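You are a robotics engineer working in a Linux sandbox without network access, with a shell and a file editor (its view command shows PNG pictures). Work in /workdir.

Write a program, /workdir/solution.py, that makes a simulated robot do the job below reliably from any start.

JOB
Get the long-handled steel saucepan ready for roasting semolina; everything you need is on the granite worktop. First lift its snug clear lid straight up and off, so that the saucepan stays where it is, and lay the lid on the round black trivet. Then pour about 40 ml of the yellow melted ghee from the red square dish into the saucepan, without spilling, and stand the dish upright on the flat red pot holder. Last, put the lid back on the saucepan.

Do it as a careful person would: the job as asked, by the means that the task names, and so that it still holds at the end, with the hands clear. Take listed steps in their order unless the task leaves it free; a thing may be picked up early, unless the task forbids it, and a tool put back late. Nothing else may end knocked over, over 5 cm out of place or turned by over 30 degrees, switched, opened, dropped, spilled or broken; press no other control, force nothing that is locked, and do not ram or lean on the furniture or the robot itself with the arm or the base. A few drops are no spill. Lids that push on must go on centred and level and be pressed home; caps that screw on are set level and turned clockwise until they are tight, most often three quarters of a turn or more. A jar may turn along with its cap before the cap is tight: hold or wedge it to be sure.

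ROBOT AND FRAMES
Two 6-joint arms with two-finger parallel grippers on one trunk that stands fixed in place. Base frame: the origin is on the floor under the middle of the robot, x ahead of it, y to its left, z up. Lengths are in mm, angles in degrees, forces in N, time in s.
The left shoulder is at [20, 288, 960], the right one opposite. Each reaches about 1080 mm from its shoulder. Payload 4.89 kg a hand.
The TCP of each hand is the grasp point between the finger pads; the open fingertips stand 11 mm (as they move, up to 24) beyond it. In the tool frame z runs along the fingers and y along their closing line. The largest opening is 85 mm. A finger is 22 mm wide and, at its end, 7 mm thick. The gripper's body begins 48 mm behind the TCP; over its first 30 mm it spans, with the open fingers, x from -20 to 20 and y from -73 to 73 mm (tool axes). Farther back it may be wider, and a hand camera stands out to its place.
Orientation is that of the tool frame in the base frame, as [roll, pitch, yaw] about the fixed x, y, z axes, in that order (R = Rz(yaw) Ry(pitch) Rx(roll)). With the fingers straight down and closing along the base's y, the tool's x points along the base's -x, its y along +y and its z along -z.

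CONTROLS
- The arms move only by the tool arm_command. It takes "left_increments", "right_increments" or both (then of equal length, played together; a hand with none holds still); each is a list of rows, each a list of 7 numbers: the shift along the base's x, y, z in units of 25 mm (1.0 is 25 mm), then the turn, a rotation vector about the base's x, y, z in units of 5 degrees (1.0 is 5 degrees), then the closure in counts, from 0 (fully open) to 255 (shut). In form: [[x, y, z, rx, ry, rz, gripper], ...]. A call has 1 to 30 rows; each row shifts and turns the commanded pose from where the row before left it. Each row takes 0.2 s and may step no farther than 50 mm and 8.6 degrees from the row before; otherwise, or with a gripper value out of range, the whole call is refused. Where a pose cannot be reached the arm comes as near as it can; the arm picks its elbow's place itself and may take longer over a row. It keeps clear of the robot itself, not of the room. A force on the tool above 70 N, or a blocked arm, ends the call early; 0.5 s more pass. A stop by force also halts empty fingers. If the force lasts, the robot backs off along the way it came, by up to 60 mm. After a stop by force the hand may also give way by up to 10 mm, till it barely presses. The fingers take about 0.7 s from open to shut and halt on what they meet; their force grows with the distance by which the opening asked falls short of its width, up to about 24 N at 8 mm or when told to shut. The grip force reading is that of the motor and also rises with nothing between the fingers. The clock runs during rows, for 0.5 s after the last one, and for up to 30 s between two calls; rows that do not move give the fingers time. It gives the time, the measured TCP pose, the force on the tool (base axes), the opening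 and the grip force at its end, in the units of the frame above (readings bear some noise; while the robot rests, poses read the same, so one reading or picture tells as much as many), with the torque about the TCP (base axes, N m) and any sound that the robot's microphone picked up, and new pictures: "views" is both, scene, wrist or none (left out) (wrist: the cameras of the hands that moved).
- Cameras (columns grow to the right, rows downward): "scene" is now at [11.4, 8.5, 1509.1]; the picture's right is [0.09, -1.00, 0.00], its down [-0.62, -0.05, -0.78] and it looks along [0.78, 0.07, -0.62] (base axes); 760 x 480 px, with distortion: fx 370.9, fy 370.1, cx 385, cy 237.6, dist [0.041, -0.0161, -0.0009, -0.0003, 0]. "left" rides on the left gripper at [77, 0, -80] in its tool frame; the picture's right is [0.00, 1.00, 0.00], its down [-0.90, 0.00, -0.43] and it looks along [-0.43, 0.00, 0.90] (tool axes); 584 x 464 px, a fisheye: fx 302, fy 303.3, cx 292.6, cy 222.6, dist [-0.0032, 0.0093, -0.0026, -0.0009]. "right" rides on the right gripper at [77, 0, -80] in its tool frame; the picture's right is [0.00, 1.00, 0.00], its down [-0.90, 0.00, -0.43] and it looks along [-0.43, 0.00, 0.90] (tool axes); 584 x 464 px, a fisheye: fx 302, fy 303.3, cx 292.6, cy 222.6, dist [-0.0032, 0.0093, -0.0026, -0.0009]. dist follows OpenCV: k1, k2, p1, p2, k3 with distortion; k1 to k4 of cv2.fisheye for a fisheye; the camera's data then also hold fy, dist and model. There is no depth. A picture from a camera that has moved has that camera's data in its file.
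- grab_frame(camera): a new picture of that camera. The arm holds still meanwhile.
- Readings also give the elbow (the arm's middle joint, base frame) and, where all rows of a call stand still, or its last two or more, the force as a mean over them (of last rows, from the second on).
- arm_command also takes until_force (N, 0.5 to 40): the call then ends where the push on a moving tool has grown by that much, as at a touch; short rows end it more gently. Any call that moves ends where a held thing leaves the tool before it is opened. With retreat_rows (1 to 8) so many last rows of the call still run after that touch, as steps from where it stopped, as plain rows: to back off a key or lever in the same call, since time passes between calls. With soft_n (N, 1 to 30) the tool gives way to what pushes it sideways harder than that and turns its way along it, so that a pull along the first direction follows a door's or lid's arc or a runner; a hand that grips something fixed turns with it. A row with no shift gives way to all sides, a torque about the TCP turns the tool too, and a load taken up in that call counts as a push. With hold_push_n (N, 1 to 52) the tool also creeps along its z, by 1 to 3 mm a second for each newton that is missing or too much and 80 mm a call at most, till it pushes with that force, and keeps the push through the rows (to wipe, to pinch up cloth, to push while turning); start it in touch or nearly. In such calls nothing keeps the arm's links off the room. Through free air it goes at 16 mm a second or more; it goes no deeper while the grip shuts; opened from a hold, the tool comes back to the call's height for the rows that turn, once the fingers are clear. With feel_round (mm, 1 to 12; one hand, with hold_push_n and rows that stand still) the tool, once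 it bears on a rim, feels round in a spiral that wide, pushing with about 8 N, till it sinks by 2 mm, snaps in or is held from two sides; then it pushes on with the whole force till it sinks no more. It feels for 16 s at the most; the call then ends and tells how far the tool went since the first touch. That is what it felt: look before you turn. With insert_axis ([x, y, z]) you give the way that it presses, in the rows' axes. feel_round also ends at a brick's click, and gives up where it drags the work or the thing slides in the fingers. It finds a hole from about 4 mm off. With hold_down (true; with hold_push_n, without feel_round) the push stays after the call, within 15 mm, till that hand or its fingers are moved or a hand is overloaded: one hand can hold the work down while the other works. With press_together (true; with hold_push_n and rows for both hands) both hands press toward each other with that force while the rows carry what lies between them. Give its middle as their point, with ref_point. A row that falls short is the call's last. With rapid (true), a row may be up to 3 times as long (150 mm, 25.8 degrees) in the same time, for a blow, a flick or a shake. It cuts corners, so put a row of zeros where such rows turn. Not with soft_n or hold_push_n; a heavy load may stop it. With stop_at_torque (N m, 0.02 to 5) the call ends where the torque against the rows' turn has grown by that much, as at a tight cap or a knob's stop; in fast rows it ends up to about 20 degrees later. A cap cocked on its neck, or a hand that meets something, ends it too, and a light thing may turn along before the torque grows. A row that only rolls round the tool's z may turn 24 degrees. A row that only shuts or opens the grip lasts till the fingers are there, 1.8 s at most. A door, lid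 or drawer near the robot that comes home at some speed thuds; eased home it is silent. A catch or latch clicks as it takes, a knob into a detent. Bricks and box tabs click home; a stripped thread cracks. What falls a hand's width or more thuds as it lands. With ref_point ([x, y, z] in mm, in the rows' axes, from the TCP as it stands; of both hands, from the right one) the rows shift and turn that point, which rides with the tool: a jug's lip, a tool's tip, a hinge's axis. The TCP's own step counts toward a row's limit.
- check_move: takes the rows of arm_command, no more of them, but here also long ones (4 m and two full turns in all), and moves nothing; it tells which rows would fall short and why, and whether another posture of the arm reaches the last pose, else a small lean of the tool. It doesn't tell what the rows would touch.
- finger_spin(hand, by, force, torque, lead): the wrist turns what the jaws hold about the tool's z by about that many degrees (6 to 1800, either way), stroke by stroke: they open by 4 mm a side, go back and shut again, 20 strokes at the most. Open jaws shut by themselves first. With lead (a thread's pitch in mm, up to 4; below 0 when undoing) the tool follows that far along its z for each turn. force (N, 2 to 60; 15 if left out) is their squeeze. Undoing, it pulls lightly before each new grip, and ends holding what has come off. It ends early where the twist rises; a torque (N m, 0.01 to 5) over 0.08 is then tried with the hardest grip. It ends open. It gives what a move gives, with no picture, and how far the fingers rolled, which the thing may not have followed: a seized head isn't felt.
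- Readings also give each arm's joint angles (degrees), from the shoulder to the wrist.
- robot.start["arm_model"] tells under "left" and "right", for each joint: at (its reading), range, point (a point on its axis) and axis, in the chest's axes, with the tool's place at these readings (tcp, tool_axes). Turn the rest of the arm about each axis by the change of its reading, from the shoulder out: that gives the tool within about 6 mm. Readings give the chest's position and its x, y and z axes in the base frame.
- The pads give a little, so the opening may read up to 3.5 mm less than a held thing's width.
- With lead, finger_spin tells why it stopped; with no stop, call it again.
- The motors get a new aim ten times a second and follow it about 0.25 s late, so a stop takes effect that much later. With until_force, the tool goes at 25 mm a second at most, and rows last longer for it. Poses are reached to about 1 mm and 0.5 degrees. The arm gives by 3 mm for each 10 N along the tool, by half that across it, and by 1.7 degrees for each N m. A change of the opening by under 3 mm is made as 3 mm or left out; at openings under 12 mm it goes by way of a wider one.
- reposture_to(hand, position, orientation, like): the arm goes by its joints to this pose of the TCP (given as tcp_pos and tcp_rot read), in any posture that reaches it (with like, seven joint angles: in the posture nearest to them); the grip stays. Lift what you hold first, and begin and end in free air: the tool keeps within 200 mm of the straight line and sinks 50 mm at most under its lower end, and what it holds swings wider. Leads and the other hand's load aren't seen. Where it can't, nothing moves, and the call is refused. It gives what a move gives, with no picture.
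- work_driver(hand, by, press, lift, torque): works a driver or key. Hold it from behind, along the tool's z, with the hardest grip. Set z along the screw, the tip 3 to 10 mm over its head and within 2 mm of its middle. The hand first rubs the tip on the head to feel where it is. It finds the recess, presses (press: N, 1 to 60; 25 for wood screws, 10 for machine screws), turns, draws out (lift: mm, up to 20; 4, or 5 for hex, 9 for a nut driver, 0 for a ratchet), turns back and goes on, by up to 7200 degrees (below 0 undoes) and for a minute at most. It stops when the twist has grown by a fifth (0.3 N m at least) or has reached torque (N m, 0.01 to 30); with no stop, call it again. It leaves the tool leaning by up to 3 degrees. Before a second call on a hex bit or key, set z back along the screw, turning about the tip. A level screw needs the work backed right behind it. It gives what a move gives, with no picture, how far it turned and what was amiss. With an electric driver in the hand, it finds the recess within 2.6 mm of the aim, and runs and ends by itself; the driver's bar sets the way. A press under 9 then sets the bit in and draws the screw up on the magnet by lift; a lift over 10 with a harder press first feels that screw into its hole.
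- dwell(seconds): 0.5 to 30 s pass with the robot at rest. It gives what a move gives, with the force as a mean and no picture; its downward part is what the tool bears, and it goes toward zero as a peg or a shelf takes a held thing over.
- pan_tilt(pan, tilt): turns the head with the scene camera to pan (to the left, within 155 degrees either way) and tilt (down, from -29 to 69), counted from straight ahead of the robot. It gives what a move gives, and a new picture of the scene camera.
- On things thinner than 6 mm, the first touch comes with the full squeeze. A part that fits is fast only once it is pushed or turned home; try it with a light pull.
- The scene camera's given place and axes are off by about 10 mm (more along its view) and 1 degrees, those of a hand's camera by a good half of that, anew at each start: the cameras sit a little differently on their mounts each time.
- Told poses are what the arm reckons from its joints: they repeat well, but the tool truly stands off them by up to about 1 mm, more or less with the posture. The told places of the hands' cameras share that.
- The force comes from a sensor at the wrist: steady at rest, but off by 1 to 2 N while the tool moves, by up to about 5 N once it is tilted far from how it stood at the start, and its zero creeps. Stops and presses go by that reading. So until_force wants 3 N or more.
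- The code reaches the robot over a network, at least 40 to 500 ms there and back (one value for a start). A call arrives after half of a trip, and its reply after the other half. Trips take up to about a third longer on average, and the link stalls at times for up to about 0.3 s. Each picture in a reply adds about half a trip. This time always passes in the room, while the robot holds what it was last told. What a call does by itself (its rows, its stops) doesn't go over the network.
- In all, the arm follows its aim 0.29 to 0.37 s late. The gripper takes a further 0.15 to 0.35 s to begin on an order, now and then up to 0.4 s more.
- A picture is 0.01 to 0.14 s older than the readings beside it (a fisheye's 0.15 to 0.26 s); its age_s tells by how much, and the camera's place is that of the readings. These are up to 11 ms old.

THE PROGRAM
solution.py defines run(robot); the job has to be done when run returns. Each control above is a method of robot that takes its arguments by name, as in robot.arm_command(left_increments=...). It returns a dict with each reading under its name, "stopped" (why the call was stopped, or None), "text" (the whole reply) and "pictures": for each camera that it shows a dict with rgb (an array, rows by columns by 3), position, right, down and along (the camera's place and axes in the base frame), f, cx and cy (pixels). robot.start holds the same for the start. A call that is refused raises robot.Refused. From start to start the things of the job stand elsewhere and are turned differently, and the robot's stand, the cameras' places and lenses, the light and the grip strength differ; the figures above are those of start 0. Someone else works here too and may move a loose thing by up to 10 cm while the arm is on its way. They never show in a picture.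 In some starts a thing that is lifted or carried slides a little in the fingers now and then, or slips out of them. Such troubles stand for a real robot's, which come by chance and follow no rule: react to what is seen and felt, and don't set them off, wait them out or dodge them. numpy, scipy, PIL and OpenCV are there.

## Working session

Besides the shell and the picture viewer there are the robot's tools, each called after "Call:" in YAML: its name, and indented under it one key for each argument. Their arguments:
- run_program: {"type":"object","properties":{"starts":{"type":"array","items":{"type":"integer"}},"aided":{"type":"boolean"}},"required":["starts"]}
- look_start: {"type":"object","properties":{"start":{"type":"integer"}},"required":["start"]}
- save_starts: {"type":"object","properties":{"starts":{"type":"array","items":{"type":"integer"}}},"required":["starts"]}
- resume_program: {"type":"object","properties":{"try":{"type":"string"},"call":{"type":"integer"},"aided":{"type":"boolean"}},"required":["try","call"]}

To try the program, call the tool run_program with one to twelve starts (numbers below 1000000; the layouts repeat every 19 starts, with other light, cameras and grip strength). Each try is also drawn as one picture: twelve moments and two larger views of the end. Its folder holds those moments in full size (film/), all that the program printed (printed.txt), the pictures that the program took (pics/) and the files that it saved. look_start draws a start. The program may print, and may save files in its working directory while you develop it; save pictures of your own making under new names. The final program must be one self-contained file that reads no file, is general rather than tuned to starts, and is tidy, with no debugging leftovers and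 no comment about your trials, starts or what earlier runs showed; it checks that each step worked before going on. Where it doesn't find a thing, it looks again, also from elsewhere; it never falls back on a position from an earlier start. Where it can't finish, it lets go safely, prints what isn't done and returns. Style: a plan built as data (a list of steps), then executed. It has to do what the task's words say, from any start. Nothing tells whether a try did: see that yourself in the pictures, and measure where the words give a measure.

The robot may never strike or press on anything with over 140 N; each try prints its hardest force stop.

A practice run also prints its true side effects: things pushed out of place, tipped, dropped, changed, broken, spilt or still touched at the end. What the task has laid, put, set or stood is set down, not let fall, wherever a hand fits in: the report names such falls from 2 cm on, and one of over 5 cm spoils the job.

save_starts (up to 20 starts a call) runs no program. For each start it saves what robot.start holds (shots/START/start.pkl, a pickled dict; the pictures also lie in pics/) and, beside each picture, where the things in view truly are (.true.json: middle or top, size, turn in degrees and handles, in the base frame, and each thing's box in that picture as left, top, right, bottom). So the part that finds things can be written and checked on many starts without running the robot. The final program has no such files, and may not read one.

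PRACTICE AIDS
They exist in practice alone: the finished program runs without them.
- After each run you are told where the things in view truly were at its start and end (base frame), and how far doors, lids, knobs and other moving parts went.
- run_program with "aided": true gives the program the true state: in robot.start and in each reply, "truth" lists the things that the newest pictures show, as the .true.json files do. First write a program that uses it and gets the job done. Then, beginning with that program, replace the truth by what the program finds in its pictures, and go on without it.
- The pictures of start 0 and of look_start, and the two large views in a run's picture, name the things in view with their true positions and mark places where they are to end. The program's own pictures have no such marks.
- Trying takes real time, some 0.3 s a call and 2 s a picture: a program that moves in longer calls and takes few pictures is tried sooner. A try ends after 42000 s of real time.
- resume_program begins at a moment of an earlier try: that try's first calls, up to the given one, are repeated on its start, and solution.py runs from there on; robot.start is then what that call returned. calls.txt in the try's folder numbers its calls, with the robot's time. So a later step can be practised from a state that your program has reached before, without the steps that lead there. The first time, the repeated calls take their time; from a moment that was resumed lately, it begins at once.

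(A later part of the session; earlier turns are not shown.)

```bash
cd /workdir && wc -l dev/p1.py dev/p2.py solution.py && cat dev/p1.py
```

```text
   565 dev/p1.py
   570 dev/p2.py
  1135 solution.py
  2270 total
"""Lid off the saucepan, 40 ml of ghee in, dish onto the pot holder, lid back on.

The left hand moves the lid by its knob. The right hand holds the dish by one wall and pours over
a corner; the amount is measured by the level of the ghee in the dish. Lengths are in mm, angles
in degrees, volumes in ml.
"""
from collections import namedtuple
from contextlib import suppress
from itertools import chain, combinations, product
from operator import itemgetter

import cv2
import numpy as np
from scipy.ndimage import gaussian_filter1d
from scipy.optimize import brentq, least_squares, minimize
from scipy.spatial.transform import Rotation

# ---------------------------------------------------------------- measures of the things

WORKTOP_Z = 900.0
TRIVET_TOP_Z = WORKTOP_Z + 18
TRIVET_RADIUS = 90.0
HOLDER_TOP_Z = WORKTOP_Z + 12
HOLDER_HALF_WIDTH = 89.0
PAN_RIM_Z = WORKTOP_Z + 95
PAN_RADIUS = 87.4
PAN_RIM = [(PAN_RADIUS, 0, 1.0), (PAN_RADIUS - 13, 0, -0.35)]    # an edge, and none just inside it
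HANDLE_END = 257.0                   # from the middle of the pan

# The lid's frame lies in the middle of its outer edge.
LID_RADIUS = 90.0
LID_BAND = [(LID_RADIUS, 0, 1.0), (82, 3, 0.5), (86, 1.5, -1.0)]     # two edges, and none between them
LID_SKIRT = 11.0
LID_SEATED_Z = WORKTOP_Z + 97
KNOB_TOP = 47.0
KNOB_WIDTH = 41.0
LID_WEIGHT = 3.2
LID_HEIGHTS = (LID_SEATED_Z, TRIVET_TOP_Z + LID_SKIRT, WORKTOP_Z + LID_SKIRT)

# The dish's frame lies in the middle of its rim; its walls are a rounded square that narrows downward.
DISH_HEIGHT = 51.7
DISH_DEPTH = 48.0
DISH_HALF_WIDTH = 50.2               # inside, at the rim
DISH_WALL = 3.6
DISH_SLOPE = 0.194
DISH_SQUARENESS = 4.85

# ---------------------------------------------------------------- how the job is done

ATTEMPTS = 6
WORK_CENTRE, WORK_REACH = np.array([700.0, 250.0, WORKTOP_Z]), (290, 480)     # the right hand's places are mirrored
NEARBY = (140, 140)                  # how far from its last place a thing is sought first
ASIDES = [(0, 0, 0), (-15, 0, 10), (0, 15, 10), (15, 0, 10), (0, -15, 10), (0, 0, 25)]     # for second looks
TRAVEL_Z = WORKTOP_Z + 182           # of a tool whose load clears the saucepan
PARKING_PLACE = np.array([480.0, 520.0, 1200.0])
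OPEN, AJAR, SHUT = 0, 160, 255
SAFE_SLIDE = 5.0                     # of a thing in the fingers

# A stand is the distance, heading and lean from which a hand camera looks at a place.
CALIBRATION_PLACE = np.array([640.0, 330.0, WORKTOP_Z + 50])
CALIBRATION_STANDS = [(290, 65, -12), (330, 0, 0), (290, -65, -12), (270, 0, 22)]
SIDE_STAND = (380, -60, 20)

PORTION, PORTION_SLACK = 40.0, 4.5
CLINGING = 26.0                      # what the level shows over and above the pool behind the lip
LIP_HEADING, LIP_RADIUS = 135.0, 63.7
LIP_OFFSET = 22.0                    # past the middle of the pan, so that the dish can dip into it
POURING_HEADINGS = (-8, 0, 8, 16, 24, 32, -16, -24)
OUTWARD = np.array([0.7, 0.7, 0.0])   # from the right shoulder toward the saucepan
STEEPEST_TILT = 72.0
DRAIN_TIME = 2.5
SETTLING_TIME = 2.5

LID_FIT = 0.48                       # the least score of a true lid
SECTORS = 48                         # into which a circle in a picture is divided
UP = np.array([0.0, 0.0, 1.0])


class Fault(Exception):
    """A step did not go as it should."""


# ---------------------------------------------------------------- geometry

def turn(axes, angles):
    return Rotation.from_euler(axes, angles, degrees=True)


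def heading_of(vector):
    return float(np.degrees(np.arctan2(vector[1], vector[0])))


def direction(heading):
    return turn("z", heading).apply([1.0, 0.0, 0.0])


def apart(a, b):
    """Level distance between two points."""
    return float(np.hypot(a[0] - b[0], a[1] - b[1]))


class Pose:
    """A frame: its origin p and its rotation r."""

    def __init__(self, p=(0, 0, 0), r=None):
        self.p = np.array(p, float)
        self.r = Rotation.identity() if r is None else r

    def __matmul__(self, other):
        return Pose(self.apply(other.p), self.r * other.r)

    def inv(self):
        return Pose(-self.r.inv().apply(self.p), self.r.inv())

    def apply(self, points):
        return np.asarray(points, float) @ self.r.as_matrix().T + self.p

    def moved(self, shift):
        return Pose(self.p + shift, self.r)

    def changed(self, by):
        """After a shift along its own axes and a turn about them, six numbers in all."""
        return self @ Pose(by[:3], Rotation.from_rotvec(by[3:], degrees=True))

    def unturned(self):
        return Pose(self.p)

    def at_height(self, z):
        return Pose([self.p[0], self.p[1], z], self.r)

    def step_to(self, other):
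        """Shift and rotation vector that lead to the other pose."""
        return other.p - self.p, (other.r * self.r.inv()).as_rotvec(degrees=True)

    @property
    def tilt(self):
        return float(np.degrees(np.arccos(np.clip(self.r.apply(UP)[2], -1, 1))))

    @property
    def yaw(self):
        return heading_of(self.r.apply([1.0, 0.0, 0.0]))


def square_norm(points, squareness=DISH_SQUARENESS):
    """Half the width of the rounded square (squareness 2: circle) through each point."""
    return (abs(points[..., 0]) ** squareness + abs(points[..., 1]) ** squareness) ** (1 / squareness)


def unit_ring(count, squareness=2.0):
    angles = np.linspace(0, 2 * np.pi, count, endpoint=False)
    points = np.stack([np.cos(angles), np.sin(angles), 0 * angles], -1)
    return points / square_norm(points, squareness)[:, None]


def level_grid(centre, reach, step):
    """Points on a level rectangle around the centre; rows run along x, columns along y."""
    x, y = np.meshgrid(*(np.arange(-r, r + step / 2, step) for r in np.broadcast_to(reach, 2)), indexing="ij")
    return np.stack([x, y, 0 * x], -1) + centre


# The tool in the frames of the things that it holds, and parts of the hand in the tool's frame.
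DOWN = turn("xyz", [180, 0, 180])
KNOB_GRIP = Pose([0, 0, KNOB_TOP - 2], DOWN)
WALL_GRIP = Pose([0, -DISH_HALF_WIDTH - DISH_WALL / 2, 0],
                 turn("x", np.degrees(np.arctan(DISH_SLOPE))) * DOWN) @ Pose([0, 0, 3])
CAMERA_PLACE = np.array([77.0, 0.0, -80.0])
CAMERA_AIM = turn("y", -20).apply(UP)
HAND_CORNERS = [*product((-11, 11), (-14, 14), [24]), *product((-20, 20), (-60, 60), [-48]),
                *product((55, 100), (-25, 25), [-55])]


# ---------------------------------------------------------------- pictures

class View:
    """A picture with its camera. mount: the camera's shift and turn against its told place."""

    def __init__(self, picture, mount=(0, 0, 0, 0, 0, 0)):
        axes = np.column_stack([picture["right"], picture["down"], picture["along"]])
        told = Pose(picture["position"], Rotation.from_matrix(axes))
        self.camera = told.changed(mount)
        self.focal = np.array([picture["f"], picture.get("fy", picture["f"])])
        self.centre = np.array([picture["cx"], picture["cy"]])
        self.dist = np.append(picture.get("dist", []), np.zeros(5))
        self.fisheye = picture.get("model") == "fisheye"
        self.rgb = np.asarray(picture["rgb"], np.float32)

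    def _stretch(self, angle):
        k, a = self.dist, angle * angle
        return 1 + a * (k[0] + a * (k[1] + a * (k[2] + a * k[3])))

    def pixels(self, points):
        x, y, z = np.moveaxis(self.camera.inv().apply(points), -1, 0)
        off_axis = np.maximum(np.hypot(x, y), 1e-9)
        angle = np.arctan2(off_axis, z)
        if self.fisheye:
            scale = angle * self._stretch(angle) / off_axis
            x, y = x * scale, y * scale
        else:
            k, z = self.dist, np.maximum(z, 0.3 * off_axis)
            x, y = x / z, y / z
            r = x * x + y * y
            scale = 1 + r * (k[0] + r * (k[1] + r * k[4]))
            x, y = (x * scale + 2 * k[2] * x * y + k[3] * (r + 2 * x * x),
                    y * scale + 2 * k[3] * x * y + k[2] * (r + 2 * y * y))
        return np.where((angle < 1.02)[..., None], np.stack([x, y], -1) * self.focal + self.centre, -9.0)

    def rays(self, pixels):
        """Directions in the base frame of a hand camera's pixels."""
        xy = (pixels - self.centre) / self.focal
        radius = angle = np.maximum(np.linalg.norm(xy, axis=-1, keepdims=True), 1e-9)
        for _ in range(4):
            angle = radius / self._stretch(angle)
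        return self.camera.r.apply(np.hstack([xy * np.sin(angle) / radius, np.cos(angle)]))

    def sample(self, image, points):
        """The image's values at points of the room; NaN outside the picture."""
        pixels = self.pixels(points).astype(np.float32)
        table = pixels.reshape(pixels.shape[0], -1, 2)
        values = cv2.remap(image, table, None, cv2.INTER_LINEAR, borderValue=(np.nan,) * 4)
        return values.reshape(pixels.shape[:-1] + image.shape[2:])

    def tones(self, blur=0.5):
        """Logarithms of the colours, whose differences don't depend on the exposure."""
        return np.log(cv2.GaussianBlur(self.rgb, (0, 0), blur) + 20)

    def excess(self, channel, over, blur=0.7):
        """By how much one colour channel outweighs another, from -1 to 1."""
        rgb = cv2.GaussianBlur(self.rgb, (0, 0), blur)
        return (rgb[..., channel] - rgb[..., over]) / (rgb[..., channel] + rgb[..., over] + 15)


def meet_plane(origin, rays, frame):
    """Where rays meet the xy plane of a frame, in that frame."""
    origin, rays = frame.inv().apply(origin), frame.r.inv().apply(rays)
    return origin - rays * (origin[2] / rays[:, 2:])


# ---------------------------------------------------------------- calibration of a hand camera

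def match_patches(first, second, slack, half=14):
    """Pairs of places where patches of two top views of the worktop look alike."""
    pairs, border = [], half + slack
    for i, j in product(range(border, len(first) - border, 20), repeat=2):
        patch = first[i - half:i + half + 1, j - half:j + half + 1]
        if patch.std() < 0.015:
            continue
        around = second[i - border:i + border + 1, j - border:j + border + 1]
        match = cv2.matchTemplate(around, patch, cv2.TM_CCOEFF_NORMED)
        a, b = np.unravel_index(match.argmax(), match.shape)
        if match[a, b] < 0.8 or not (0 < a < 2 * slack and 0 < b < 2 * slack):
            continue
        before, after = match[[a - 1, a], [b, b - 1]], match[[a + 1, a], [b, b + 1]]
        bend = before + after - 2 * match[a, b]
        if bend.max() < -0.02:
            pairs.append([[i, j], np.array([i + a, j + b]) - slack + (before - after) / (2 * bend)])
    return np.array(pairs, float).reshape(-1, 2, 2)


def calibrate_mount(pictures, centre):
    """The mount with which the granite's speckles coincide in pictures from several sides."""
    worktop = Pose([0, 0, WORKTOP_Z])
    grid = level_grid([centre[0], centre[1], WORKTOP_Z], 260, 1.0)
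    mount = np.zeros(6)
    for slack in (24, 4):
        views = [View(picture, mount) for picture in pictures]
        tops = [view.sample(view.tones()[..., 1].copy(), grid) for view in views]
        tops = [np.nan_to_num(cv2.GaussianBlur(t, (0, 0), 1) - cv2.GaussianBlur(t, (0, 0), 6)) for t in tops]
        sightings = []
        for pair in combinations(range(len(views)), 2):
            places = match_patches(tops[pair[0]], tops[pair[1]], slack)
            points = np.pad(places, [(0, 0), (0, 0), (0, 1)]) + grid[0, 0]
            if len(points):
                sightings.append([(k, views[k].camera.r.inv().apply(views[k].rays(views[k].pixels(p))))
                                  for k, p in zip(pair, points.swapaxes(0, 1))])

        def misfit(change):
            cameras = [view.camera.changed(change) for view in views]
            places = [[meet_plane(cameras[k].p, cameras[k].r.apply(rays), worktop) for k, rays in pair]
                      for pair in sightings]
            return np.concatenate([(a - b)[:, :2].ravel() for a, b in places]
                                  + [(mount + change) / [20, 20, 20, 2, 2, 2]])

        fit = least_squares(misfit, np.zeros(6), loss="soft_l1", f_scale=0.5)
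        fit = least_squares(misfit, fit.x, loss="cauchy", f_scale=0.5)
        mount = mount + fit.x
    if np.sum(abs(fit.fun) < 0.7) < max(150, 0.6 * len(fit.fun)):
        raise Fault("the pictures of the worktop don't match")
    return mount


# ---------------------------------------------------------------- finding things

def search_grid(reach, step):
    ticks = [np.arange(-r, r + s / 2, s) if r else [0.0] for r, s in zip(reach, step)]
    return np.stack(np.meshgrid(*ticks), -1).reshape(-1, len(ticks))


def best_pose(score, guess, reach, step):
    """The pose near the guess that scores highest, and its score.

    reach and step give the search grid along and about the guess's own axes; axes with no step stay
    as they are. score gets a function that puts points of the thing's frame into the room for each
    pose under test.
    """
    reach, step = (np.pad(np.array(values, float), (0, 6 - len(values))) for values in (reach, step))

    def rate(changes):
        turns = Rotation.from_rotvec(changes[:, 3:], degrees=True).as_matrix().swapaxes(1, 2)
        scores = score(lambda points: guess.apply(points @ turns + changes[:, None, :3]))
        return scores.reshape(len(changes), -1).mean(1)

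    grid = search_grid(reach, step)
    start = grid[np.concatenate([rate(grid[i:i + 1000]) for i in range(0, len(grid), 1000)]).argmax()]
    moves = np.diag(step)[step > 0]
    simplex = np.vstack([np.zeros(len(moves)), np.eye(len(moves))])
    polish = minimize(lambda by: -rate((start + by @ moves)[None])[0], simplex[0], method="Nelder-Mead",
                      options={"initial_simplex": simplex, "xatol": 0.03, "fatol": 0.001})
    return guess.changed(start + polish.x @ moves), -polish.fun


def capped_mean(values, low, high):
    """Mean over the last axis in which no single value counts much, and unseen ones count as 0."""
    return np.clip(np.nan_to_num(values), low, high).mean(-1)


def level_pose(point, z):
    return Pose([point[0], point[1], z])


def circle_score(view, circles, gap):
    """Scores, sector by sector, how plainly the colour changes across circles (radius, height, weight)."""
    tones, ring = view.tones(), unit_ring(3 * SECTORS)
    colours = tones + 2 * (tones - tones.mean(-1, keepdims=True))

    def score(place):
        total = 0
        for radius, height, weight in circles:
            outer, inner = (view.sample(colours, place(ring * (radius + side) + height * UP)) for side in (gap, -gap))
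            change = np.nan_to_num(np.linalg.norm((outer - inner).reshape(-1, SECTORS, 3, 3).mean(2), axis=-1))
            total = total + weight * change / (change + 0.3)
        return total

    return score


def steel_score(view):
    """Scores how much cooler in colour and smoother than the granite around it a disc is."""
    tones, ring = view.tones(), unit_ring(36)
    grey = tones.mean(-1)
    cool = cv2.GaussianBlur(tones[..., 2] - tones[..., 0] + 0.25 * grey, (0, 0), 1.5)
    pattern = abs(grey - cv2.GaussianBlur(grey, (0, 0), 2))
    disc = ring * np.resize([20, 55, 40, 55], 36)[:, None]

    def score(place):
        cooler = view.sample(cool, place(disc)) - view.sample(cool, place(110 * ring))
        rougher = view.sample(pattern, place(disc)) - 0.07
        return 2 * capped_mean(cooler, -0.15, 0.15) - 4 * capped_mean(rougher, -0.1, 0.08)

    return score


def spot_trivet(view, centre, reach):
    """Rough place of the trivet: a black ring with bars on the bright worktop."""
    grey, ring, steel = view.tones(0.6).mean(-1), unit_ring(48), steel_score(view)

    def score(place):
        around, within = (view.sample(grey, place((TRIVET_RADIUS + side) * ring)) for side in (8, -4))
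        return capped_mean(around - within, -0.8, 0.8) - steel(place)

    pose, total = best_pose(score, level_pose(centre, TRIVET_TOP_Z), reach, [6, 6])
    return pose if total > 0.4 else None


def find_trivet(view, centre, reach):
    """Exact middle of the trivet, by the edge between its ring and the yellowish granite."""
    warm, ring = view.tones(0.8) @ np.float32([1, 1, -1]), unit_ring(72)

    def score(place):
        bands = [view.sample(warm, place((TRIVET_RADIUS + side) * ring)) for side in (10, 3, -3, -7)]
        return 2 * capped_mean(np.minimum(*bands[:2]) - np.maximum(*bands[2:]), 0, 0.5)

    pose, total = best_pose(score, level_pose(centre, TRIVET_TOP_Z), reach, [3, 3])
    return pose if total > 0.4 else None


def spot_lid_at(view, centre, reach, z):
    """Rough place and score of a lid at this height: a steel band around dark glass and a darker knob."""
    grey, ring, steel = view.tones(0.8).mean(-1), unit_ring(36), steel_score(view)
    knob = np.vstack([7 * unit_ring(4), 15 * unit_ring(8)]) + (KNOB_TOP - 3) * UP

    def score(place):
        around, band, glass = (view.sample(grey, place(radius * ring + height * UP))
                               for radius, height in ((102, 0), (86, 1), (72, 6)))
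        knob_tone = np.median(np.nan_to_num(view.sample(grey, place(knob)), nan=9), -1, keepdims=True)
        return (capped_mean(band - glass, -0.6, 0.4) + capped_mean(around - glass, -0.6, 0.4)
                + capped_mean(band - knob_tone, -0.3, 0.3) + (steel(place) if z == LID_SEATED_Z else 0))

    return best_pose(score, level_pose(centre, z), reach, [6, 6])


def spot_lid(view, centre, reach):
    """Rough place of the lid on the pan, the trivet or the worktop."""
    spots = (spot_lid_at(view, centre, reach, z) for z in LID_HEIGHTS)
    return next((pose for pose, total in spots if total > 0.4), None)


def has_knob(view, lid):
    """Whether the whole top of the knob shows darker than the steel band, as on no other round thing."""
    grey = view.tones(0.8).mean(-1)
    top = view.sample(grey, lid.apply(level_grid((KNOB_TOP - 3) * UP, 9, 3)))
    band = view.sample(grey, lid.apply(86 * unit_ring(36)[None] + UP))
    return np.median(np.nan_to_num(band)) - np.percentile(np.nan_to_num(top, nan=9), 90) > 0.25


def fit_lid(view, pose):
    """Exact pose of the lid near a rough one, by both edges of its smooth steel band, and how well it fits.

    Shifts and tilts seem to move the band's sectors in and out in five patterns; all their mixtures are tried.
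    """
    ring, eye = unit_ring(3 * SECTORS), view.camera.p
    offsets = np.arange(-28, 28.1, 0.25)
    for reach, step, gap in (([9, 9, 7, 3, 3], 1.0, 1.2), ([2, 2, 2, 1, 1], 0.33, 0.8)):
        edges = [meet_plane(eye, pose.changed(by).apply(LID_RADIUS * ring[1::3]) - eye, pose) for by in np.eye(6)[:5]]
        patterns, per_change = np.linalg.qr(np.linalg.norm(edges, axis=-1).T - LID_RADIUS)
        table = circle_score(view, LID_BAND, gap)(lambda points: pose.apply(points + offsets[:, None, None] * ring))
        mixtures = search_grid(reach, [step] * 5) * np.sqrt(SECTORS)
        rows = np.clip(np.rint(4 * (mixtures @ patterns.T - offsets[0])), 0, len(offsets) - 1).astype(int)
        best = mixtures[table[rows, np.arange(SECTORS)].sum(1).argmax()]
        pose = pose.changed([*np.linalg.solve(per_change, best), 0])
    return best_pose(circle_score(view, LID_BAND, 0.7), pose, [], [0.5] * 5)


def find_lid(view, centre, reach):
    """Exact pose of the lid: where it is expected, or else at one of the likeliest spots around."""
    def candidates():
        part = np.divide(reach, 3)
        yield spot_lid_at(view, centre, part, min(LID_HEIGHTS, key=lambda z: abs(z - centre[2])))
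        middles = level_grid(centre, 2 * part, 2 * part.min()).reshape(-1, 3)
        spots = [spot_lid_at(view, middle, part, z) for middle, z in product(middles, LID_HEIGHTS)]
        yield from sorted(spots, key=itemgetter(1), reverse=True)[:10]

    fits = (fit_lid(view, rough) for rough, _ in candidates())
    return next((lid for lid, fit in fits if fit > LID_FIT and has_knob(view, lid)), None)


def spot_pan(view, centre, reach, step=5):
    """Rough middle of the rim of the open saucepan, which may be partly hidden."""
    pose, total = best_pose(circle_score(view, PAN_RIM, step / 2), level_pose(centre, PAN_RIM_Z), reach, [step, step])
    return pose if total > 0.3 else None


def find_pan(view, centre, reach):
    """Exact middle of the rim of the open saucepan."""
    rough = spot_pan(view, centre, reach, 2)
    return rough and best_pose(circle_score(view, PAN_RIM[:1], 0.8), rough, [4, 4], [0.5, 0.5])[0]


def find_handle(view, pan):
    """Heading of the saucepan's handle: a smooth, straight bar that leads away from it."""
    headings = np.arange(-180, 180, 1.0)
    lengths = np.linspace(115, HANDLE_END - 12, 60)
    sideways = np.array([-17.0, -6.0, 0.0, 6.0, 17.0])
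    bar = np.stack(np.broadcast_arrays(lengths, sideways[:, None], 0.0), -1)
    points = np.array([Pose(pan.p, turn("z", h)).at_height(PAN_RIM_Z).apply(bar) for h in headings])
    strips = view.sample(view.tones(), points).reshape(len(headings), 5, 6, 10, 3)
    colour, speckle = strips.mean(3), abs(np.diff(strips, axis=3)).mean((3, 4))
    scores = sum(capped_mean(np.linalg.norm(colour[:, inner] - colour[:, outer], axis=-1), 0, 0.5)
                 + 8 * capped_mean(speckle[:, outer] - speckle[:, 2], -0.04, 0.04) for inner, outer in ((1, 0), (3, 4)))
    return float(headings[np.argmax(scores)])


def spot_dish(view, centre, reach):
    """Rough pose of the standing dish: a thin red square with ghee in it."""
    red, yellow = view.excess(0, 1), view.excess(1, 2)
    floor, ring = level_grid(-40 * UP, 30, 15).reshape(-1, 3), unit_ring(48, DISH_SQUARENESS)

    def ghee(place):
        return capped_mean(view.sample(yellow, place(floor)) - 0.35, 0, 0.2) * 5

    def rim(place):
        inside = np.maximum(view.sample(red, place(43 * ring)), 0)
        return capped_mean(view.sample(red, place((DISH_HALF_WIDTH + DISH_WALL / 2) * ring)) - inside, -0.3, 0.3)

    rough, share = best_pose(ghee, level_pose(centre, WORKTOP_Z + DISH_HEIGHT + 4), reach, [12, 12])
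    pose, contrast = best_pose(rim, rough, [42, 42, 0, 0, 0, 42], [3, 3, 0, 0, 0, 6])
    return pose if share > 0.1 and contrast > 0.04 else None


def fit_dish(view, guess, reach, step):
    """Exact pose of the dish, by the edge between its white inside and its red rim."""
    red, ring = view.excess(0, 1, 0.4), unit_ring(180, DISH_SQUARENESS)

    def rim(place):
        outer, inner = (view.sample(red, place(ring * (DISH_HALF_WIDTH + side))) for side in (1.7, -1.7))
        return capped_mean(outer - inner, -0.1, 0.3)

    pose, _ = best_pose(rim, guess, reach, step)
    green, free = view.rgb[..., 1].copy(), np.eye(6)[np.flatnonzero(step)]
    for window in (3.0, 1.6):
        sizes = DISH_HALF_WIDTH + np.arange(-window, window + 0.1, 0.2)
        profile = view.sample(green, pose.apply(ring[:, None] * sizes[:, None]))
        fall = np.nan_to_num(-gaussian_filter1d(profile, 2, order=1, mode="nearest") / (profile[:, :1] + 30))
        peak = np.maximum(fall - 0.7 * fall.max(1, keepdims=True), 0)
        found = fall.max(1) > 0.015
        if found.sum() < 60:
            return None
        size = peak[found] @ sizes / peak[found].sum(1)
        rays = view.rays(view.pixels(pose.apply(ring[found] * size[:, None])))
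        fit = least_squares(lambda by: square_norm(meet_plane(view.camera.p, rays, pose.changed(by @ free)))
                            - DISH_HALF_WIDTH, np.zeros(len(free)), loss="cauchy", f_scale=0.3)
        pose = pose.changed(fit.x @ free)
    return pose if np.sum(abs(fit.fun) < 0.8) > 60 else None


def find_dish(view, centre, reach):
    """Exact pose of the standing dish."""
    rough = spot_dish(view, centre, reach)
    return rough and fit_dish(view, rough, [12, 12, 9, 0, 0, 9], [2, 2, 3, 1, 1, 3])


def find_holder(view, centre, reach):
    """Middle of the pot holder: a wide, bright red square, which may be partly hidden."""
    red, ring = np.clip((view.excess(0, 1) - 0.3) / 0.2, 0, 1), unit_ring(48, 8.0)
    disc = np.vstack([45 * unit_ring(8), 72 * unit_ring(24)])

    def border(place, gap=4):
        inner, outer = (view.sample(red, place((HOLDER_HALF_WIDTH + side) * ring)) for side in (-gap, gap))
        return capped_mean(inner - outer, -1, 1)

    def patch(place):
        return capped_mean(view.sample(red, place(disc)), 0, 1) + border(place, 12)

    rough, _ = best_pose(patch, level_pose(centre, HOLDER_TOP_Z), reach, [12, 12])
    pose, contrast = best_pose(border, rough, [30, 30, 0, 0, 0, 42], [3, 3, 0, 0, 0, 6])
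    return pose if contrast > 0.22 else None


# ---------------------------------------------------------------- the ghee

def ghee_volume(level, up=UP):
    """What the dish holds under a surface at this height over its frame; up is in that frame."""
    points = level_grid(np.zeros(3), 50, 1.0)
    bottom = np.maximum(-DISH_DEPTH, (square_norm(points) - DISH_HALF_WIDTH) / DISH_SLOPE)
    top = np.minimum((level - points @ up) / up[2], 0)
    return float(np.maximum(top - bottom, 0).sum() / 1000)


def ghee_level(view, dish):
    """Height over the upright dish's frame at which its walls turn from yellow to white."""
    levels = np.arange(-DISH_DEPTH - 1, -12, 0.2)
    points = unit_ring(180, DISH_SQUARENESS) * (DISH_HALF_WIDTH + DISH_SLOPE * levels)[:, None, None]
    up = dish.r.inv().apply(UP)
    points[..., 2] = (levels[:, None] - points @ up) / up[2]
    eye = dish.inv().apply(view.camera.p)
    entry = points + (eye - points) * points[..., 2:] / (points[..., 2:] - eye[2])
    red, _, blue = np.moveaxis(np.nan_to_num(view.sample(view.rgb, dish.apply(points))), -1, 0)
    seen = (square_norm(entry) < DISH_HALF_WIDTH - 3) & (red > 0.5 * np.percentile(red, 80))
    whiteness, gap = blue / (red + 1), 8
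    counted = seen[gap:] & seen[:-gap]
    rise = ((whiteness[gap:] - whiteness[:-gap]) * counted).sum(1) / np.maximum(counted.sum(1), 40)
    peak = rise.argmax()
    if rise[peak] < 0.08:
        return None
    weights = np.maximum(rise - 0.6 * rise[peak], 0) * (abs(np.arange(len(rise)) - peak) < 12)
    return float(np.average((levels[gap:] + levels[:-gap]) / 2, weights=weights))
```

```bash
cd /workdir && cat dev/p2.py
```

```text
def lip_turn(tilt):
    """The turn that tips the dish over its pouring corner."""
    return Rotation.from_rotvec(tilt * np.cross(UP, direction(LIP_HEADING)), degrees=True)


def kept_at(tilt):
    """What stays in the dish at this tilt: the pool behind the lip, and what clings."""
    up = lip_turn(tilt).inv().apply(UP)
    return ghee_volume((DISH_HALF_WIDTH * unit_ring(72, DISH_SQUARENESS) @ up).min() + 1, up) + CLINGING


def tilt_to_keep(volume):
    if volume <= kept_at(STEEPEST_TILT):
        return STEEPEST_TILT
    return brentq(lambda tilt: kept_at(tilt) - volume, 0, STEEPEST_TILT, xtol=0.05)


def pouring_pose(pan, heading, tilt):
    """The dish with its lip over the pan, as low as it and the hand can be without touching the pan."""
    ring = unit_ring(72, DISH_SQUARENESS)
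    walls = [ring * (DISH_HALF_WIDTH + DISH_WALL + DISH_SLOPE * z) + z * UP for z in np.linspace(-DISH_HEIGHT, 0, 6)]
    hull = np.vstack(walls + [WALL_GRIP.apply(HAND_CORNERS)])
    lip = LIP_RADIUS * direction(LIP_HEADING)
    rotation = turn("z", heading) * lip_turn(tilt)
    aim = LIP_OFFSET * direction(heading + LIP_HEADING) - 1.5 * max(30 - tilt, 0) * OUTWARD
    pose = Pose(aim - rotation.apply(lip), rotation)
    x, y, z = pose.apply(hull).T
    lowest_allowed = PAN_RIM_Z + 14 - 2.5 * np.maximum(PAN_RADIUS - 16 - np.hypot(x, y), 0)
    return pose.moved([pan.p[0], pan.p[1], max((lowest_allowed - z).max(), PAN_RIM_Z - 30)])


# ---------------------------------------------------------------- the hands

class Hand:
    """One arm with its camera. held: the pose in the tool's frame of what it holds, or None."""

    def __init__(self, robot, side):
        self.robot, self.side = robot, side
        self.mirror = np.array([1, 1 if side == "left" else -1, 1])
        self.readings = robot.start
        self.grip = OPEN
        self.mount = np.zeros(6)
        self.held = None

    def read(self, name):
        return self.readings[f"{self.side}_{name}"]

    @property
    def pose(self):
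        return Pose(self.read("tcp_pos"), turn("xyz", self.read("tcp_rot")))

    @property
    def load(self):
        """Pose of the held thing."""
        return self.pose @ self.held

    def holding_at(self, pose):
        """The tool's pose that puts the held thing there."""
        return pose @ self.held.inv()

    def has_slid(self, grip):
        """Whether the held thing hangs much lower in the fingers than this grip had it."""
        return (grip @ self.held).p[2] < -SAFE_SLIDE

    def is_near(self, pose, slack):
        """Whether the tool is within so many mm, and half as many degrees, of the pose."""
        shift, rotation = self.pose.step_to(pose)
        return np.linalg.norm(shift) < slack and np.linalg.norm(rotation) < slack / 2

    def _rows(self, poses):
        steps = (before.step_to(after) for before, after in zip([self.pose] + poses, poses))
        return [[*map(float, shift / 25), *map(float, rotation / 5), self.grip] for shift, rotation in steps]

    def _command(self, poses, **options):
        self.readings = self.robot.arm_command(**{f"{self.side}_increments": self._rows(poses)}, **options)
        stop = self.readings["stopped"]
        if stop and "left the tool" in stop:
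            self.held = None
        return stop

    def can_follow(self, poses):
        reply = self.robot.check_move(**{f"{self.side}_increments": self._rows(poses)})
        return "every row is in reach" in reply["text"]

    def follow(self, poses, views="none"):
        """Goes through the poses, one a row."""
        for first in range(0, len(poses), 30):
            part = poses[first:first + 30]
            wanted = views if first + 30 >= len(poses) else "none"
            stop = self._command(part, views=wanted)
            if not stop and not self.is_near(part[-1], 5) and self.is_near(part[-1], 15):
                stop = self._command(3 * part[-1:], views=wanted)
            if stop or not self.is_near(part[-1], 5):
                raise Fault(f"the {self.side} hand stopped short: {stop or 'out of reach'}")

    def path(self, *targets, pace=45):
        """Straight lines to the targets, easing in and out; pace is the longest step of a row."""
        poses = [self.pose]
        for target in targets:
            start = poses[-1]
            shift, rotation = start.step_to(target)
            rows = max(np.linalg.norm(shift) / pace, np.linalg.norm(rotation) / 7.5, 0.01)
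            speeds = np.ones(int(np.ceil(rows)))
            if rows > 1.5:
                speeds = np.concatenate([[0.3, 0.7], speeds[2:], [0.7, 0.3]])
            poses += [Pose(start.p + share * shift, Rotation.from_rotvec(share * rotation, degrees=True) * start.r)
                      for share in np.cumsum(speeds) / speeds.sum()]
        return poses[1:]

    def route(self, target):
        """The way to the target, over the top of the things unless it is close by."""
        if self.is_near(target.at_height(self.pose.p[2]), 35):
            return self.path(target)
        return self.path(*(end.at_height(TRAVEL_Z) for end in (self.pose, target) if end.p[2] < TRAVEL_Z - 5), target)

    def move(self, *targets, pace=45):
        self.follow(self.path(*targets, pace=pace))

    def travel(self, target):
        self.follow(self.route(target))

    def feel(self, target, force, pace=4):
        """Goes slowly toward the target till the push has grown by the force; tells whether it did."""
        start = self.pose
        shift = target.p - start.p
        count = min(int(np.linalg.norm(shift) / pace) + 1, 30)
        poses = [Pose(start.p + shift * (k + 1) / count, target.r) for k in range(count)]
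        stop = self._command(poses, until_force=force)
        if stop and "as much as was asked" not in stop:
            raise Fault(f"the {self.side} hand stopped short: {stop}")
        return bool(stop)

    def set_grip(self, grip):
        self.grip = grip
        self._command([self.pose])

    def rest(self, seconds=0.5):
        self.readings = self.robot.dwell(seconds=seconds)

    def picture(self, way=()):
        """Goes the way, if any, comes to rest and takes a picture."""
        self.follow([*way] + 2 * [way[-1] if way else self.pose], views="wrist")
        pictures = self.readings.get("pictures") or {}
        return pictures.get(self.side) or self.robot.grab_frame(camera=self.side)["pictures"][self.side]

    def look(self, way=()):
        return View(self.picture(way), self.mount)

    def weigh(self):
        """The downward force on the tool."""
        self.rest()
        return -self.read("mean force")[2]

    def let_go(self, opening):
        """Opens and draws back along the fingers."""
        self.held = None
        self.set_grip(opening)
        self.move(self.pose @ Pose([0, 0, -55]), pace=25)

    def park(self):
        self.travel(Pose(PARKING_PLACE * self.mirror, DOWN))


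def viewpoint(target, distance, heading, lean):
    """Tool pose from which the hand's camera sees the target at this distance, clear of the fingers."""
    rotation = turn("z", heading) * turn("y", -lean) * DOWN
    return Pose(target - rotation.apply(CAMERA_PLACE + distance * CAMERA_AIM), rotation)


# ---------------------------------------------------------------- the job

Thing = namedtuple("Thing", "name side spot find")
LID = Thing("lid", "left", spot_lid, find_lid)
PAN = Thing("saucepan", "left", spot_pan, find_pan)
TRIVET = Thing("trivet", "left", spot_trivet, find_trivet)
DISH = Thing("dish", "right", spot_dish, find_dish)
HOLDER = Thing("pot holder", "right", find_holder, find_holder)


class Job:
    """What is known of the things, and the actions and checks that the plan is made of."""

    def __init__(self, robot):
        self.robot = robot
        self.hands = {side: Hand(robot, side) for side in ("left", "right")}
        self.left, self.right = self.hands.values()
        self.places = {}
        self.handle_heading = None
        self.ghee_at_first = None
        self.ghee_now = None
        self.last_tilt = None

    # -------- looking

    def sightings(self, thing):
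        """Rough places at which a thing shows, to the head and then to the hand from above the worktop."""
        hand = self.hands[thing.side]
        centre = WORK_CENTRE * hand.mirror
        for pan in (0, 25, -25):
            view = View(self.robot.pan_tilt(pan=pan, tilt=42)["pictures"]["scene"])
            yield thing.spot(view, centre, WORK_REACH)
        for y in (450, 170):
            above = Pose(hand.mirror * [600, y, TRAVEL_Z + 100], hand.pose.r if hand.held else DOWN)
            yield thing.spot(hand.look(hand.route(above)), centre, WORK_REACH)

    def locate(self, thing, *lookouts):
        """Finds a thing from each lookout in turn, and starts over where it isn't as expected.

        A lookout gives the tool's pose for a pose of the thing. Returns the view from the first one.
        """
        hand = self.hands[thing.side]
        for aside, place in zip(ASIDES, chain([self.places[thing]], self.sightings(thing))):
            views = []
            for _ in range(len(lookouts) + 4):
                if place is None:
                    break
                view = hand.look(hand.route(lookouts[len(views)](place).moved(aside)))
                expected, place = place, thing.find(view, place.p, NEARBY)
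                views = views + [view] if place and np.linalg.norm(place.p - expected.p) < 30 else []
                if len(views) == len(lookouts):
                    self.places[thing] = place
                    return views[0]
        raise Fault(f"the {thing.name} is not to be seen")

    def survey(self):
        for hand in self.hands.values():
            hand.park()
        for thing in (LID, TRIVET, DISH, HOLDER):
            self.places[thing] = next(filter(None, self.sightings(thing)), None)
            if self.places[thing] is None:
                raise Fault(f"the {thing.name} is not to be seen")

    def calibrate(self):
        for hand in self.hands.values():
            centre = CALIBRATION_PLACE * hand.mirror
            pictures = [hand.picture(hand.route(viewpoint(centre, *stand))) for stand in CALIBRATION_STANDS]
            hand.park()
            hand.mount = calibrate_mount(pictures, centre)

    def gauge(self):
        """Trues up each hand camera along its view, on a thing whose height is known."""
        for thing, lookout, z in ((LID, self.over_knob(95), LID_SEATED_Z),
                                  (DISH, self.over_wall(138), WORKTOP_Z + DISH_HEIGHT)):
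            hand = self.hands[thing.side]
            view = self.locate(thing, lookout)
            if thing is LID:
                self.note_pan(view)
            hand.mount[2] += np.clip(self.places[thing].p[2] - z, -8, 8) / CAMERA_AIM[2]
            hand.park()

    def note_pan(self, view):
        """Takes the saucepan's place from that of the lid on it, and its handle from the view."""
        self.places[PAN] = level_pose(self.places[LID].p, PAN_RIM_Z)
        self.handle_heading = find_handle(view, self.places[PAN])

    # -------- taking and setting down

    def open_empty_hand(self, thing, opening, z):
        """Where the hand has lost or missed a thing, it is sought under the hand next."""
        hand = self.hands[thing.side]
        if hand.grip == SHUT:
            self.places[thing] = level_pose(hand.pose.p, z)
            hand.let_go(opening)
        hand.grip = opening

    def lower(self, thing, seat, force, slack, check_in_hand):
        """Lowers a held thing till it bears on its seat. Where it seems to stop short, it may only have slid."""
        hand = self.hands[thing.side]
        for push in (force, force + 3):
            if not hand.feel(hand.holding_at(seat.moved(-4 * slack * UP)), push):
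                raise Fault(f"there is nothing under the {thing.name}")
            if hand.load.p[2] > seat.p[2] + slack:
                check_in_hand()
            if hand.load.p[2] <= seat.p[2] + slack:
                self.places[thing] = seat
                return
        hand.move(hand.pose.moved(15 * UP))
        raise Fault(f"the {thing.name} caught on something")

    # -------- the lid

    def over_knob(self, height):
        return lambda lid: (lid @ KNOB_GRIP).moved(height * UP)

    def over_lid_seat(self, height):
        """Lookout that holds the lid level at this height over a thing, which shows through the glass."""
        return lambda thing: self.left.holding_at(thing.moved([-10, 0, height]))

    def take_lid(self):
        """Lifts the lid, and takes it anew if it has slid far down in the fingers."""
        hand = self.left
        if hand.held:
            self.check_lid_in_hand()
        else:
            self.lift_lid()
        for _ in range(2):
            if not hand.has_slid(KNOB_GRIP):
                return
            self.lay_lid(self.places[LID], 4)
            self.lift_lid()

    def lift_lid(self):
        hand = self.left
        self.open_empty_hand(LID, OPEN, LID_SEATED_Z)
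        view = self.locate(LID, self.over_knob(115), self.over_knob(30))
        lid = self.places[LID]
        if lid.p[2] > PAN_RIM_Z - 5:
            self.note_pan(view)
        grip = lid @ KNOB_GRIP
        hand.move(grip.moved(25 * UP))
        if hand.feel(grip, 8) and hand.pose.p[2] > grip.p[2] + 3:
            raise Fault("the fingers came down on the lid")
        bare = hand.weigh()
        hand.set_grip(SHUT)
        if abs(hand.read("width") - KNOB_WIDTH) > 4:
            raise Fault("the fingers missed the knob")
        hand.held = hand.pose.inv() @ lid
        hand.move(grip.moved(16 * UP), pace=2.5)
        if hand.weigh() - bare > LID_WEIGHT + 3:
            hand.move(grip, pace=2.5)
            hand.let_go(OPEN)
            raise Fault("something came up with the lid")
        self.check_lid_in_hand(hand.path(grip.at_height(TRAVEL_Z)))

    def check_lid_in_hand(self, way=()):
        """Goes the way and sees how the lid sits in the fingers."""
        hand = self.left
        view = hand.look(way)
        lid, fit = max((fit_lid(view, hand.load.moved(-slide * UP)) for slide in (0, SAFE_SLIDE)), key=itemgetter(1))
        if fit < LID_FIT or hand.read("width") < KNOB_WIDTH / 3:
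            hand.held = None
            raise Fault("the lid is not in the hand")
        hand.held = hand.pose.inv() @ Pose(lid.p, lid.r * turn("z", -lid.yaw))

    def lay_lid(self, seat, force):
        """Lowers the lid, centred and level, till it bears on its seat, and lets go."""
        hand = self.left
        self.check_lid_in_hand(hand.route(hand.holding_at(seat.moved((LID_SKIRT + 8) * UP))))
        hand.move(hand.holding_at(seat.moved((LID_SKIRT + 4) * UP)))
        self.lower(LID, seat, force, 2, self.check_lid_in_hand)
        hand.let_go(OPEN)

    def lid_to_trivet(self):
        self.take_lid()
        self.locate(TRIVET, self.over_lid_seat(130), self.over_lid_seat(70))
        self.lay_lid(self.places[TRIVET].moved(LID_SKIRT * UP), 4)

    def lid_lies_on(self, thing, z, slack):
        self.locate(LID, self.over_knob(75))
        lid = self.places[LID]
        return apart(lid.p, self.places[thing].p) < slack and abs(lid.p[2] - z) < 2.5 and lid.tilt < 2

    def lid_is_on_trivet(self):
        return self.lid_lies_on(TRIVET, TRIVET_TOP_Z + LID_SKIRT, 20)

    def lid_to_pan(self):
        self.take_lid()
        self.locate(PAN, self.over_lid_seat(120), self.over_lid_seat(75))
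        self.lay_lid(self.places[PAN].at_height(LID_SEATED_Z), 12)

    def lid_is_on_pan(self):
        return self.lid_lies_on(PAN, LID_SEATED_Z, 6)

    # -------- the dish

    def from_handle(self, point):
        """Level vector to the point from the nearest point of the saucepan's handle."""
        along, offset = direction(self.handle_heading), (point - self.places[PAN].p) * [1, 1, 0]
        return offset - np.clip(offset @ along, 0, HANDLE_END) * along

    def wall_to_take(self, dish):
        """The dish's frame, turned so that the wall in the grip leaves the hand room beside the saucepan."""
        def cost(pose):
            parts = (pose @ WALL_GRIP).apply([[0, 0, 0], CAMERA_PLACE])
            room = min(min(np.linalg.norm(self.from_handle(part)), apart(part, self.places[PAN].p) - PAN_RADIUS)
                       for part in parts)
            return 0.2 * abs(pose.yaw - (self.right.pose @ WALL_GRIP.inv()).yaw) - min(room, 70)

        turned = (Pose(dish.p, turn("z", dish.yaw + quarter)) for quarter in (0, 90, 180, 270))
        return min((pose for pose in turned if abs(pose.yaw) < 75), key=cost)

    def over_wall(self, distance):
        return lambda dish: self.wall_to_take(dish) @ WALL_GRIP @ Pose([0, 0, -distance])

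    def take_dish(self):
        hand = self.right
        if hand.held:
            return
        self.open_empty_hand(DISH, AJAR, WORKTOP_Z + DISH_HEIGHT)
        self.locate(DISH, self.over_wall(138), self.over_wall(48))
        dish = self.places[DISH] = self.wall_to_take(self.places[DISH])
        grip = dish @ WALL_GRIP
        hand.move(grip @ Pose([0, 0, -35]))
        if hand.feel(grip, 6) and hand.pose.p[2] > grip.p[2] + 3:
            raise Fault("the fingers came down on the dish")
        hand.set_grip(SHUT)
        if hand.read("width") > DISH_WALL + 6:
            raise Fault("the fingers missed the wall of the dish")
        hand.held = hand.pose.inv() @ dish
        self.check_dish_in_hand(hand.path(grip.moved(10 * UP), pace=3))
        if hand.has_slid(WALL_GRIP):
            hand.feel(grip, 4)
            hand.let_go(AJAR)
            raise Fault("the dish slid in the fingers")
        away = self.from_handle(dish.p)
        clear = hand.pose.moved(away * max(95 / np.linalg.norm(away) - 1, 0))
        hand.move(clear, clear.at_height(TRAVEL_Z), pace=25)

    def check_dish_in_hand(self, way=()):
        """Goes the way and sees how the dish sits in the fingers."""
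        hand = self.right
        view = hand.look(way)
        dish = fit_dish(view, hand.load, [9, 0, 9, 0, 10], [1.5, 1, 1.5, 1, 2, 1])
        if dish is None or np.linalg.norm(dish.p - hand.load.p) > 20:
            hand.held = None
            raise Fault("the dish is not in the hand")
        hand.held = hand.pose.inv() @ dish
        return view

    def measure_ghee(self):
        """Holds the dish upright and reads the ghee's level once it is calm."""
        hand = self.right
        for _ in range(3):
            hand.move(hand.holding_at(Pose(hand.load.p, turn("z", hand.load.yaw))))
            hand.rest(SETTLING_TIME)
            view = self.check_dish_in_hand()
            level = ghee_level(view, hand.load)
            if level is not None and hand.load.tilt < 2:
                self.ghee_now = ghee_volume(level)
                return
        raise Fault("the level of the ghee is not to be seen")

    def bring_dish_over_pan(self):
        """Returns a heading of the dish at which the arm can tip it all the way, with some reach to spare."""
        hand = self.right
        for _ in range(3):
            pan = self.places[PAN]
            paths = ([hand.holding_at(pouring_pose(pan, heading, tilt).moved(12 * OUTWARD))
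                      for tilt in np.linspace(0, STEEPEST_TILT, 8)] for heading in POURING_HEADINGS)
            heading = next((heading for heading, path in zip(POURING_HEADINGS, paths) if hand.can_follow(path)), None)
            if heading is None:
                raise Fault("the saucepan is out of reach for pouring")
            hand.travel(hand.holding_at(pouring_pose(pan, heading, 0).moved(10 * UP)))
            self.locate(PAN, lambda place: viewpoint(place.p, *SIDE_STAND))
            self.left.park()
            if apart(self.places[PAN].p, pan.p) < 8:
                return heading
        raise Fault("the saucepan doesn't stay in one place")

    def tip_dish(self, heading, steepest):
        """Tips the dish, slowly once the ghee runs, minding its seat in the fingers, and rights it again."""
        hand, pan = self.right, self.places[PAN]

        def swing(to, pace):
            count = int(abs(to - hand.load.tilt) / pace) + 2
            return [hand.holding_at(pouring_pose(pan, heading, tilt))
                    for tilt in np.linspace(hand.load.tilt, to, count)[1:]]

        onset = min(tilt_to_keep(self.ghee_now), steepest)
        self.last_tilt = steepest
        try:
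            self.check_dish_in_hand(swing(onset - 8, 4))
            self.check_dish_in_hand(swing(steepest - 4, 1.2))
            hand.follow(swing(steepest, 1.2))
            hand.rest(DRAIN_TIME)
        finally:
            if hand.held:
                hand.follow(swing(0, 5))

    def pour(self):
        self.left.park()
        self.take_dish()
        heading = self.bring_dish_over_pan()
        self.measure_ghee()
        if self.ghee_at_first is None:
            self.ghee_at_first = self.ghee_now
        if not self.ghee_is_poured():
            keep = self.ghee_at_first - PORTION
            if self.last_tilt is not None:
                keep -= np.clip((self.ghee_now - kept_at(self.last_tilt)) / 2, -3, 8)
            self.tip_dish(heading, tilt_to_keep(keep))
            self.measure_ghee()

    def ghee_is_poured(self):
        return self.ghee_at_first - self.ghee_now > PORTION - PORTION_SLACK

    def beside_holder(self, height):
        """Lookout that holds the dish over the pot holder's left edge, so that the rest of it shows."""
        return lambda holder: self.right.holding_at(Pose(holder.p + [25, 0.45 * height, height]))

    def stand_dish(self, place):
        """Lowers the upright dish till it stands with its rim at the place."""
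        hand = self.right
        self.check_dish_in_hand(hand.route(hand.holding_at(place.moved(16 * UP))))
        hand.move(hand.holding_at(place.moved(10 * UP)))
        self.lower(DISH, place, 4, 4, self.check_dish_in_hand)
        hand.let_go(AJAR)

    def dish_to_holder(self):
        self.take_dish()
        self.locate(HOLDER, self.beside_holder(175))
        self.stand_dish(self.places[HOLDER].moved(DISH_HEIGHT * UP).unturned())

    def dish_is_on_holder(self):
        view = self.locate(DISH, self.over_wall(138))
        dish = self.places[DISH]
        self.places[HOLDER] = find_holder(view, dish.p, NEARBY) or self.places[HOLDER]
        return (apart(dish.p, self.places[HOLDER].p) < 40 and dish.tilt < 3
                and abs(dish.p[2] - HOLDER_TOP_Z - DISH_HEIGHT) < 5)

    # -------- the end

    def clear_hands(self):
        for hand in self.hands.values():
            hand.park()

    def give_up(self):
        """Sets down what is held where it last stood, and withdraws."""
        def return_lid():
            lid = self.places[LID]
            self.left.travel(self.over_knob(30)(lid))
            self.left.feel(self.over_knob(-80)(lid), 5)
            self.left.let_go(OPEN)

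        def return_dish():
            self.stand_dish(self.places[DISH])

        for hand, set_down in ((self.right, return_dish), (self.left, return_lid)):
            with suppress(Fault, self.robot.Refused):
                if hand.held:
                    set_down()
                hand.park()


Step = namedtuple("Step", "goal action check")
PLAN = [
    Step("find the things on the worktop", Job.survey, None),
    Step("calibrate the hand cameras", Job.calibrate, None),
    Step("gauge the hand cameras", Job.gauge, None),
    Step("lay the lid on the trivet", Job.lid_to_trivet, Job.lid_is_on_trivet),
    Step("pour 40 ml of ghee into the saucepan", Job.pour, Job.ghee_is_poured),
    Step("stand the dish on the pot holder", Job.dish_to_holder, Job.dish_is_on_holder),
    Step("put the lid back on the saucepan", Job.lid_to_pan, Job.lid_is_on_pan),
    Step("take the hands clear", Job.clear_hands, None),
]


def carry_out(job, step):
    """Tries a step till its check holds; each action begins from whatever state it finds."""
    for _ in range(ATTEMPTS):
        try:
            step.action(job)
            if step.check is None or step.check(job):
                return True
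            print(f"{step.goal}: not yet as it should be")
        except (Fault, job.robot.Refused) as fault:
            print(f"{step.goal}: {fault}")
    return False


def run(robot):
    job = Job(robot)
    for number, step in enumerate(PLAN):
        if not carry_out(job, step):
            job.give_up()
            print("Not done: " + "; ".join(open_step.goal for open_step in PLAN[number:]))
            return
    print(f"Done, with {job.ghee_at_first - job.ghee_now:.0f} ml of ghee poured.")
```

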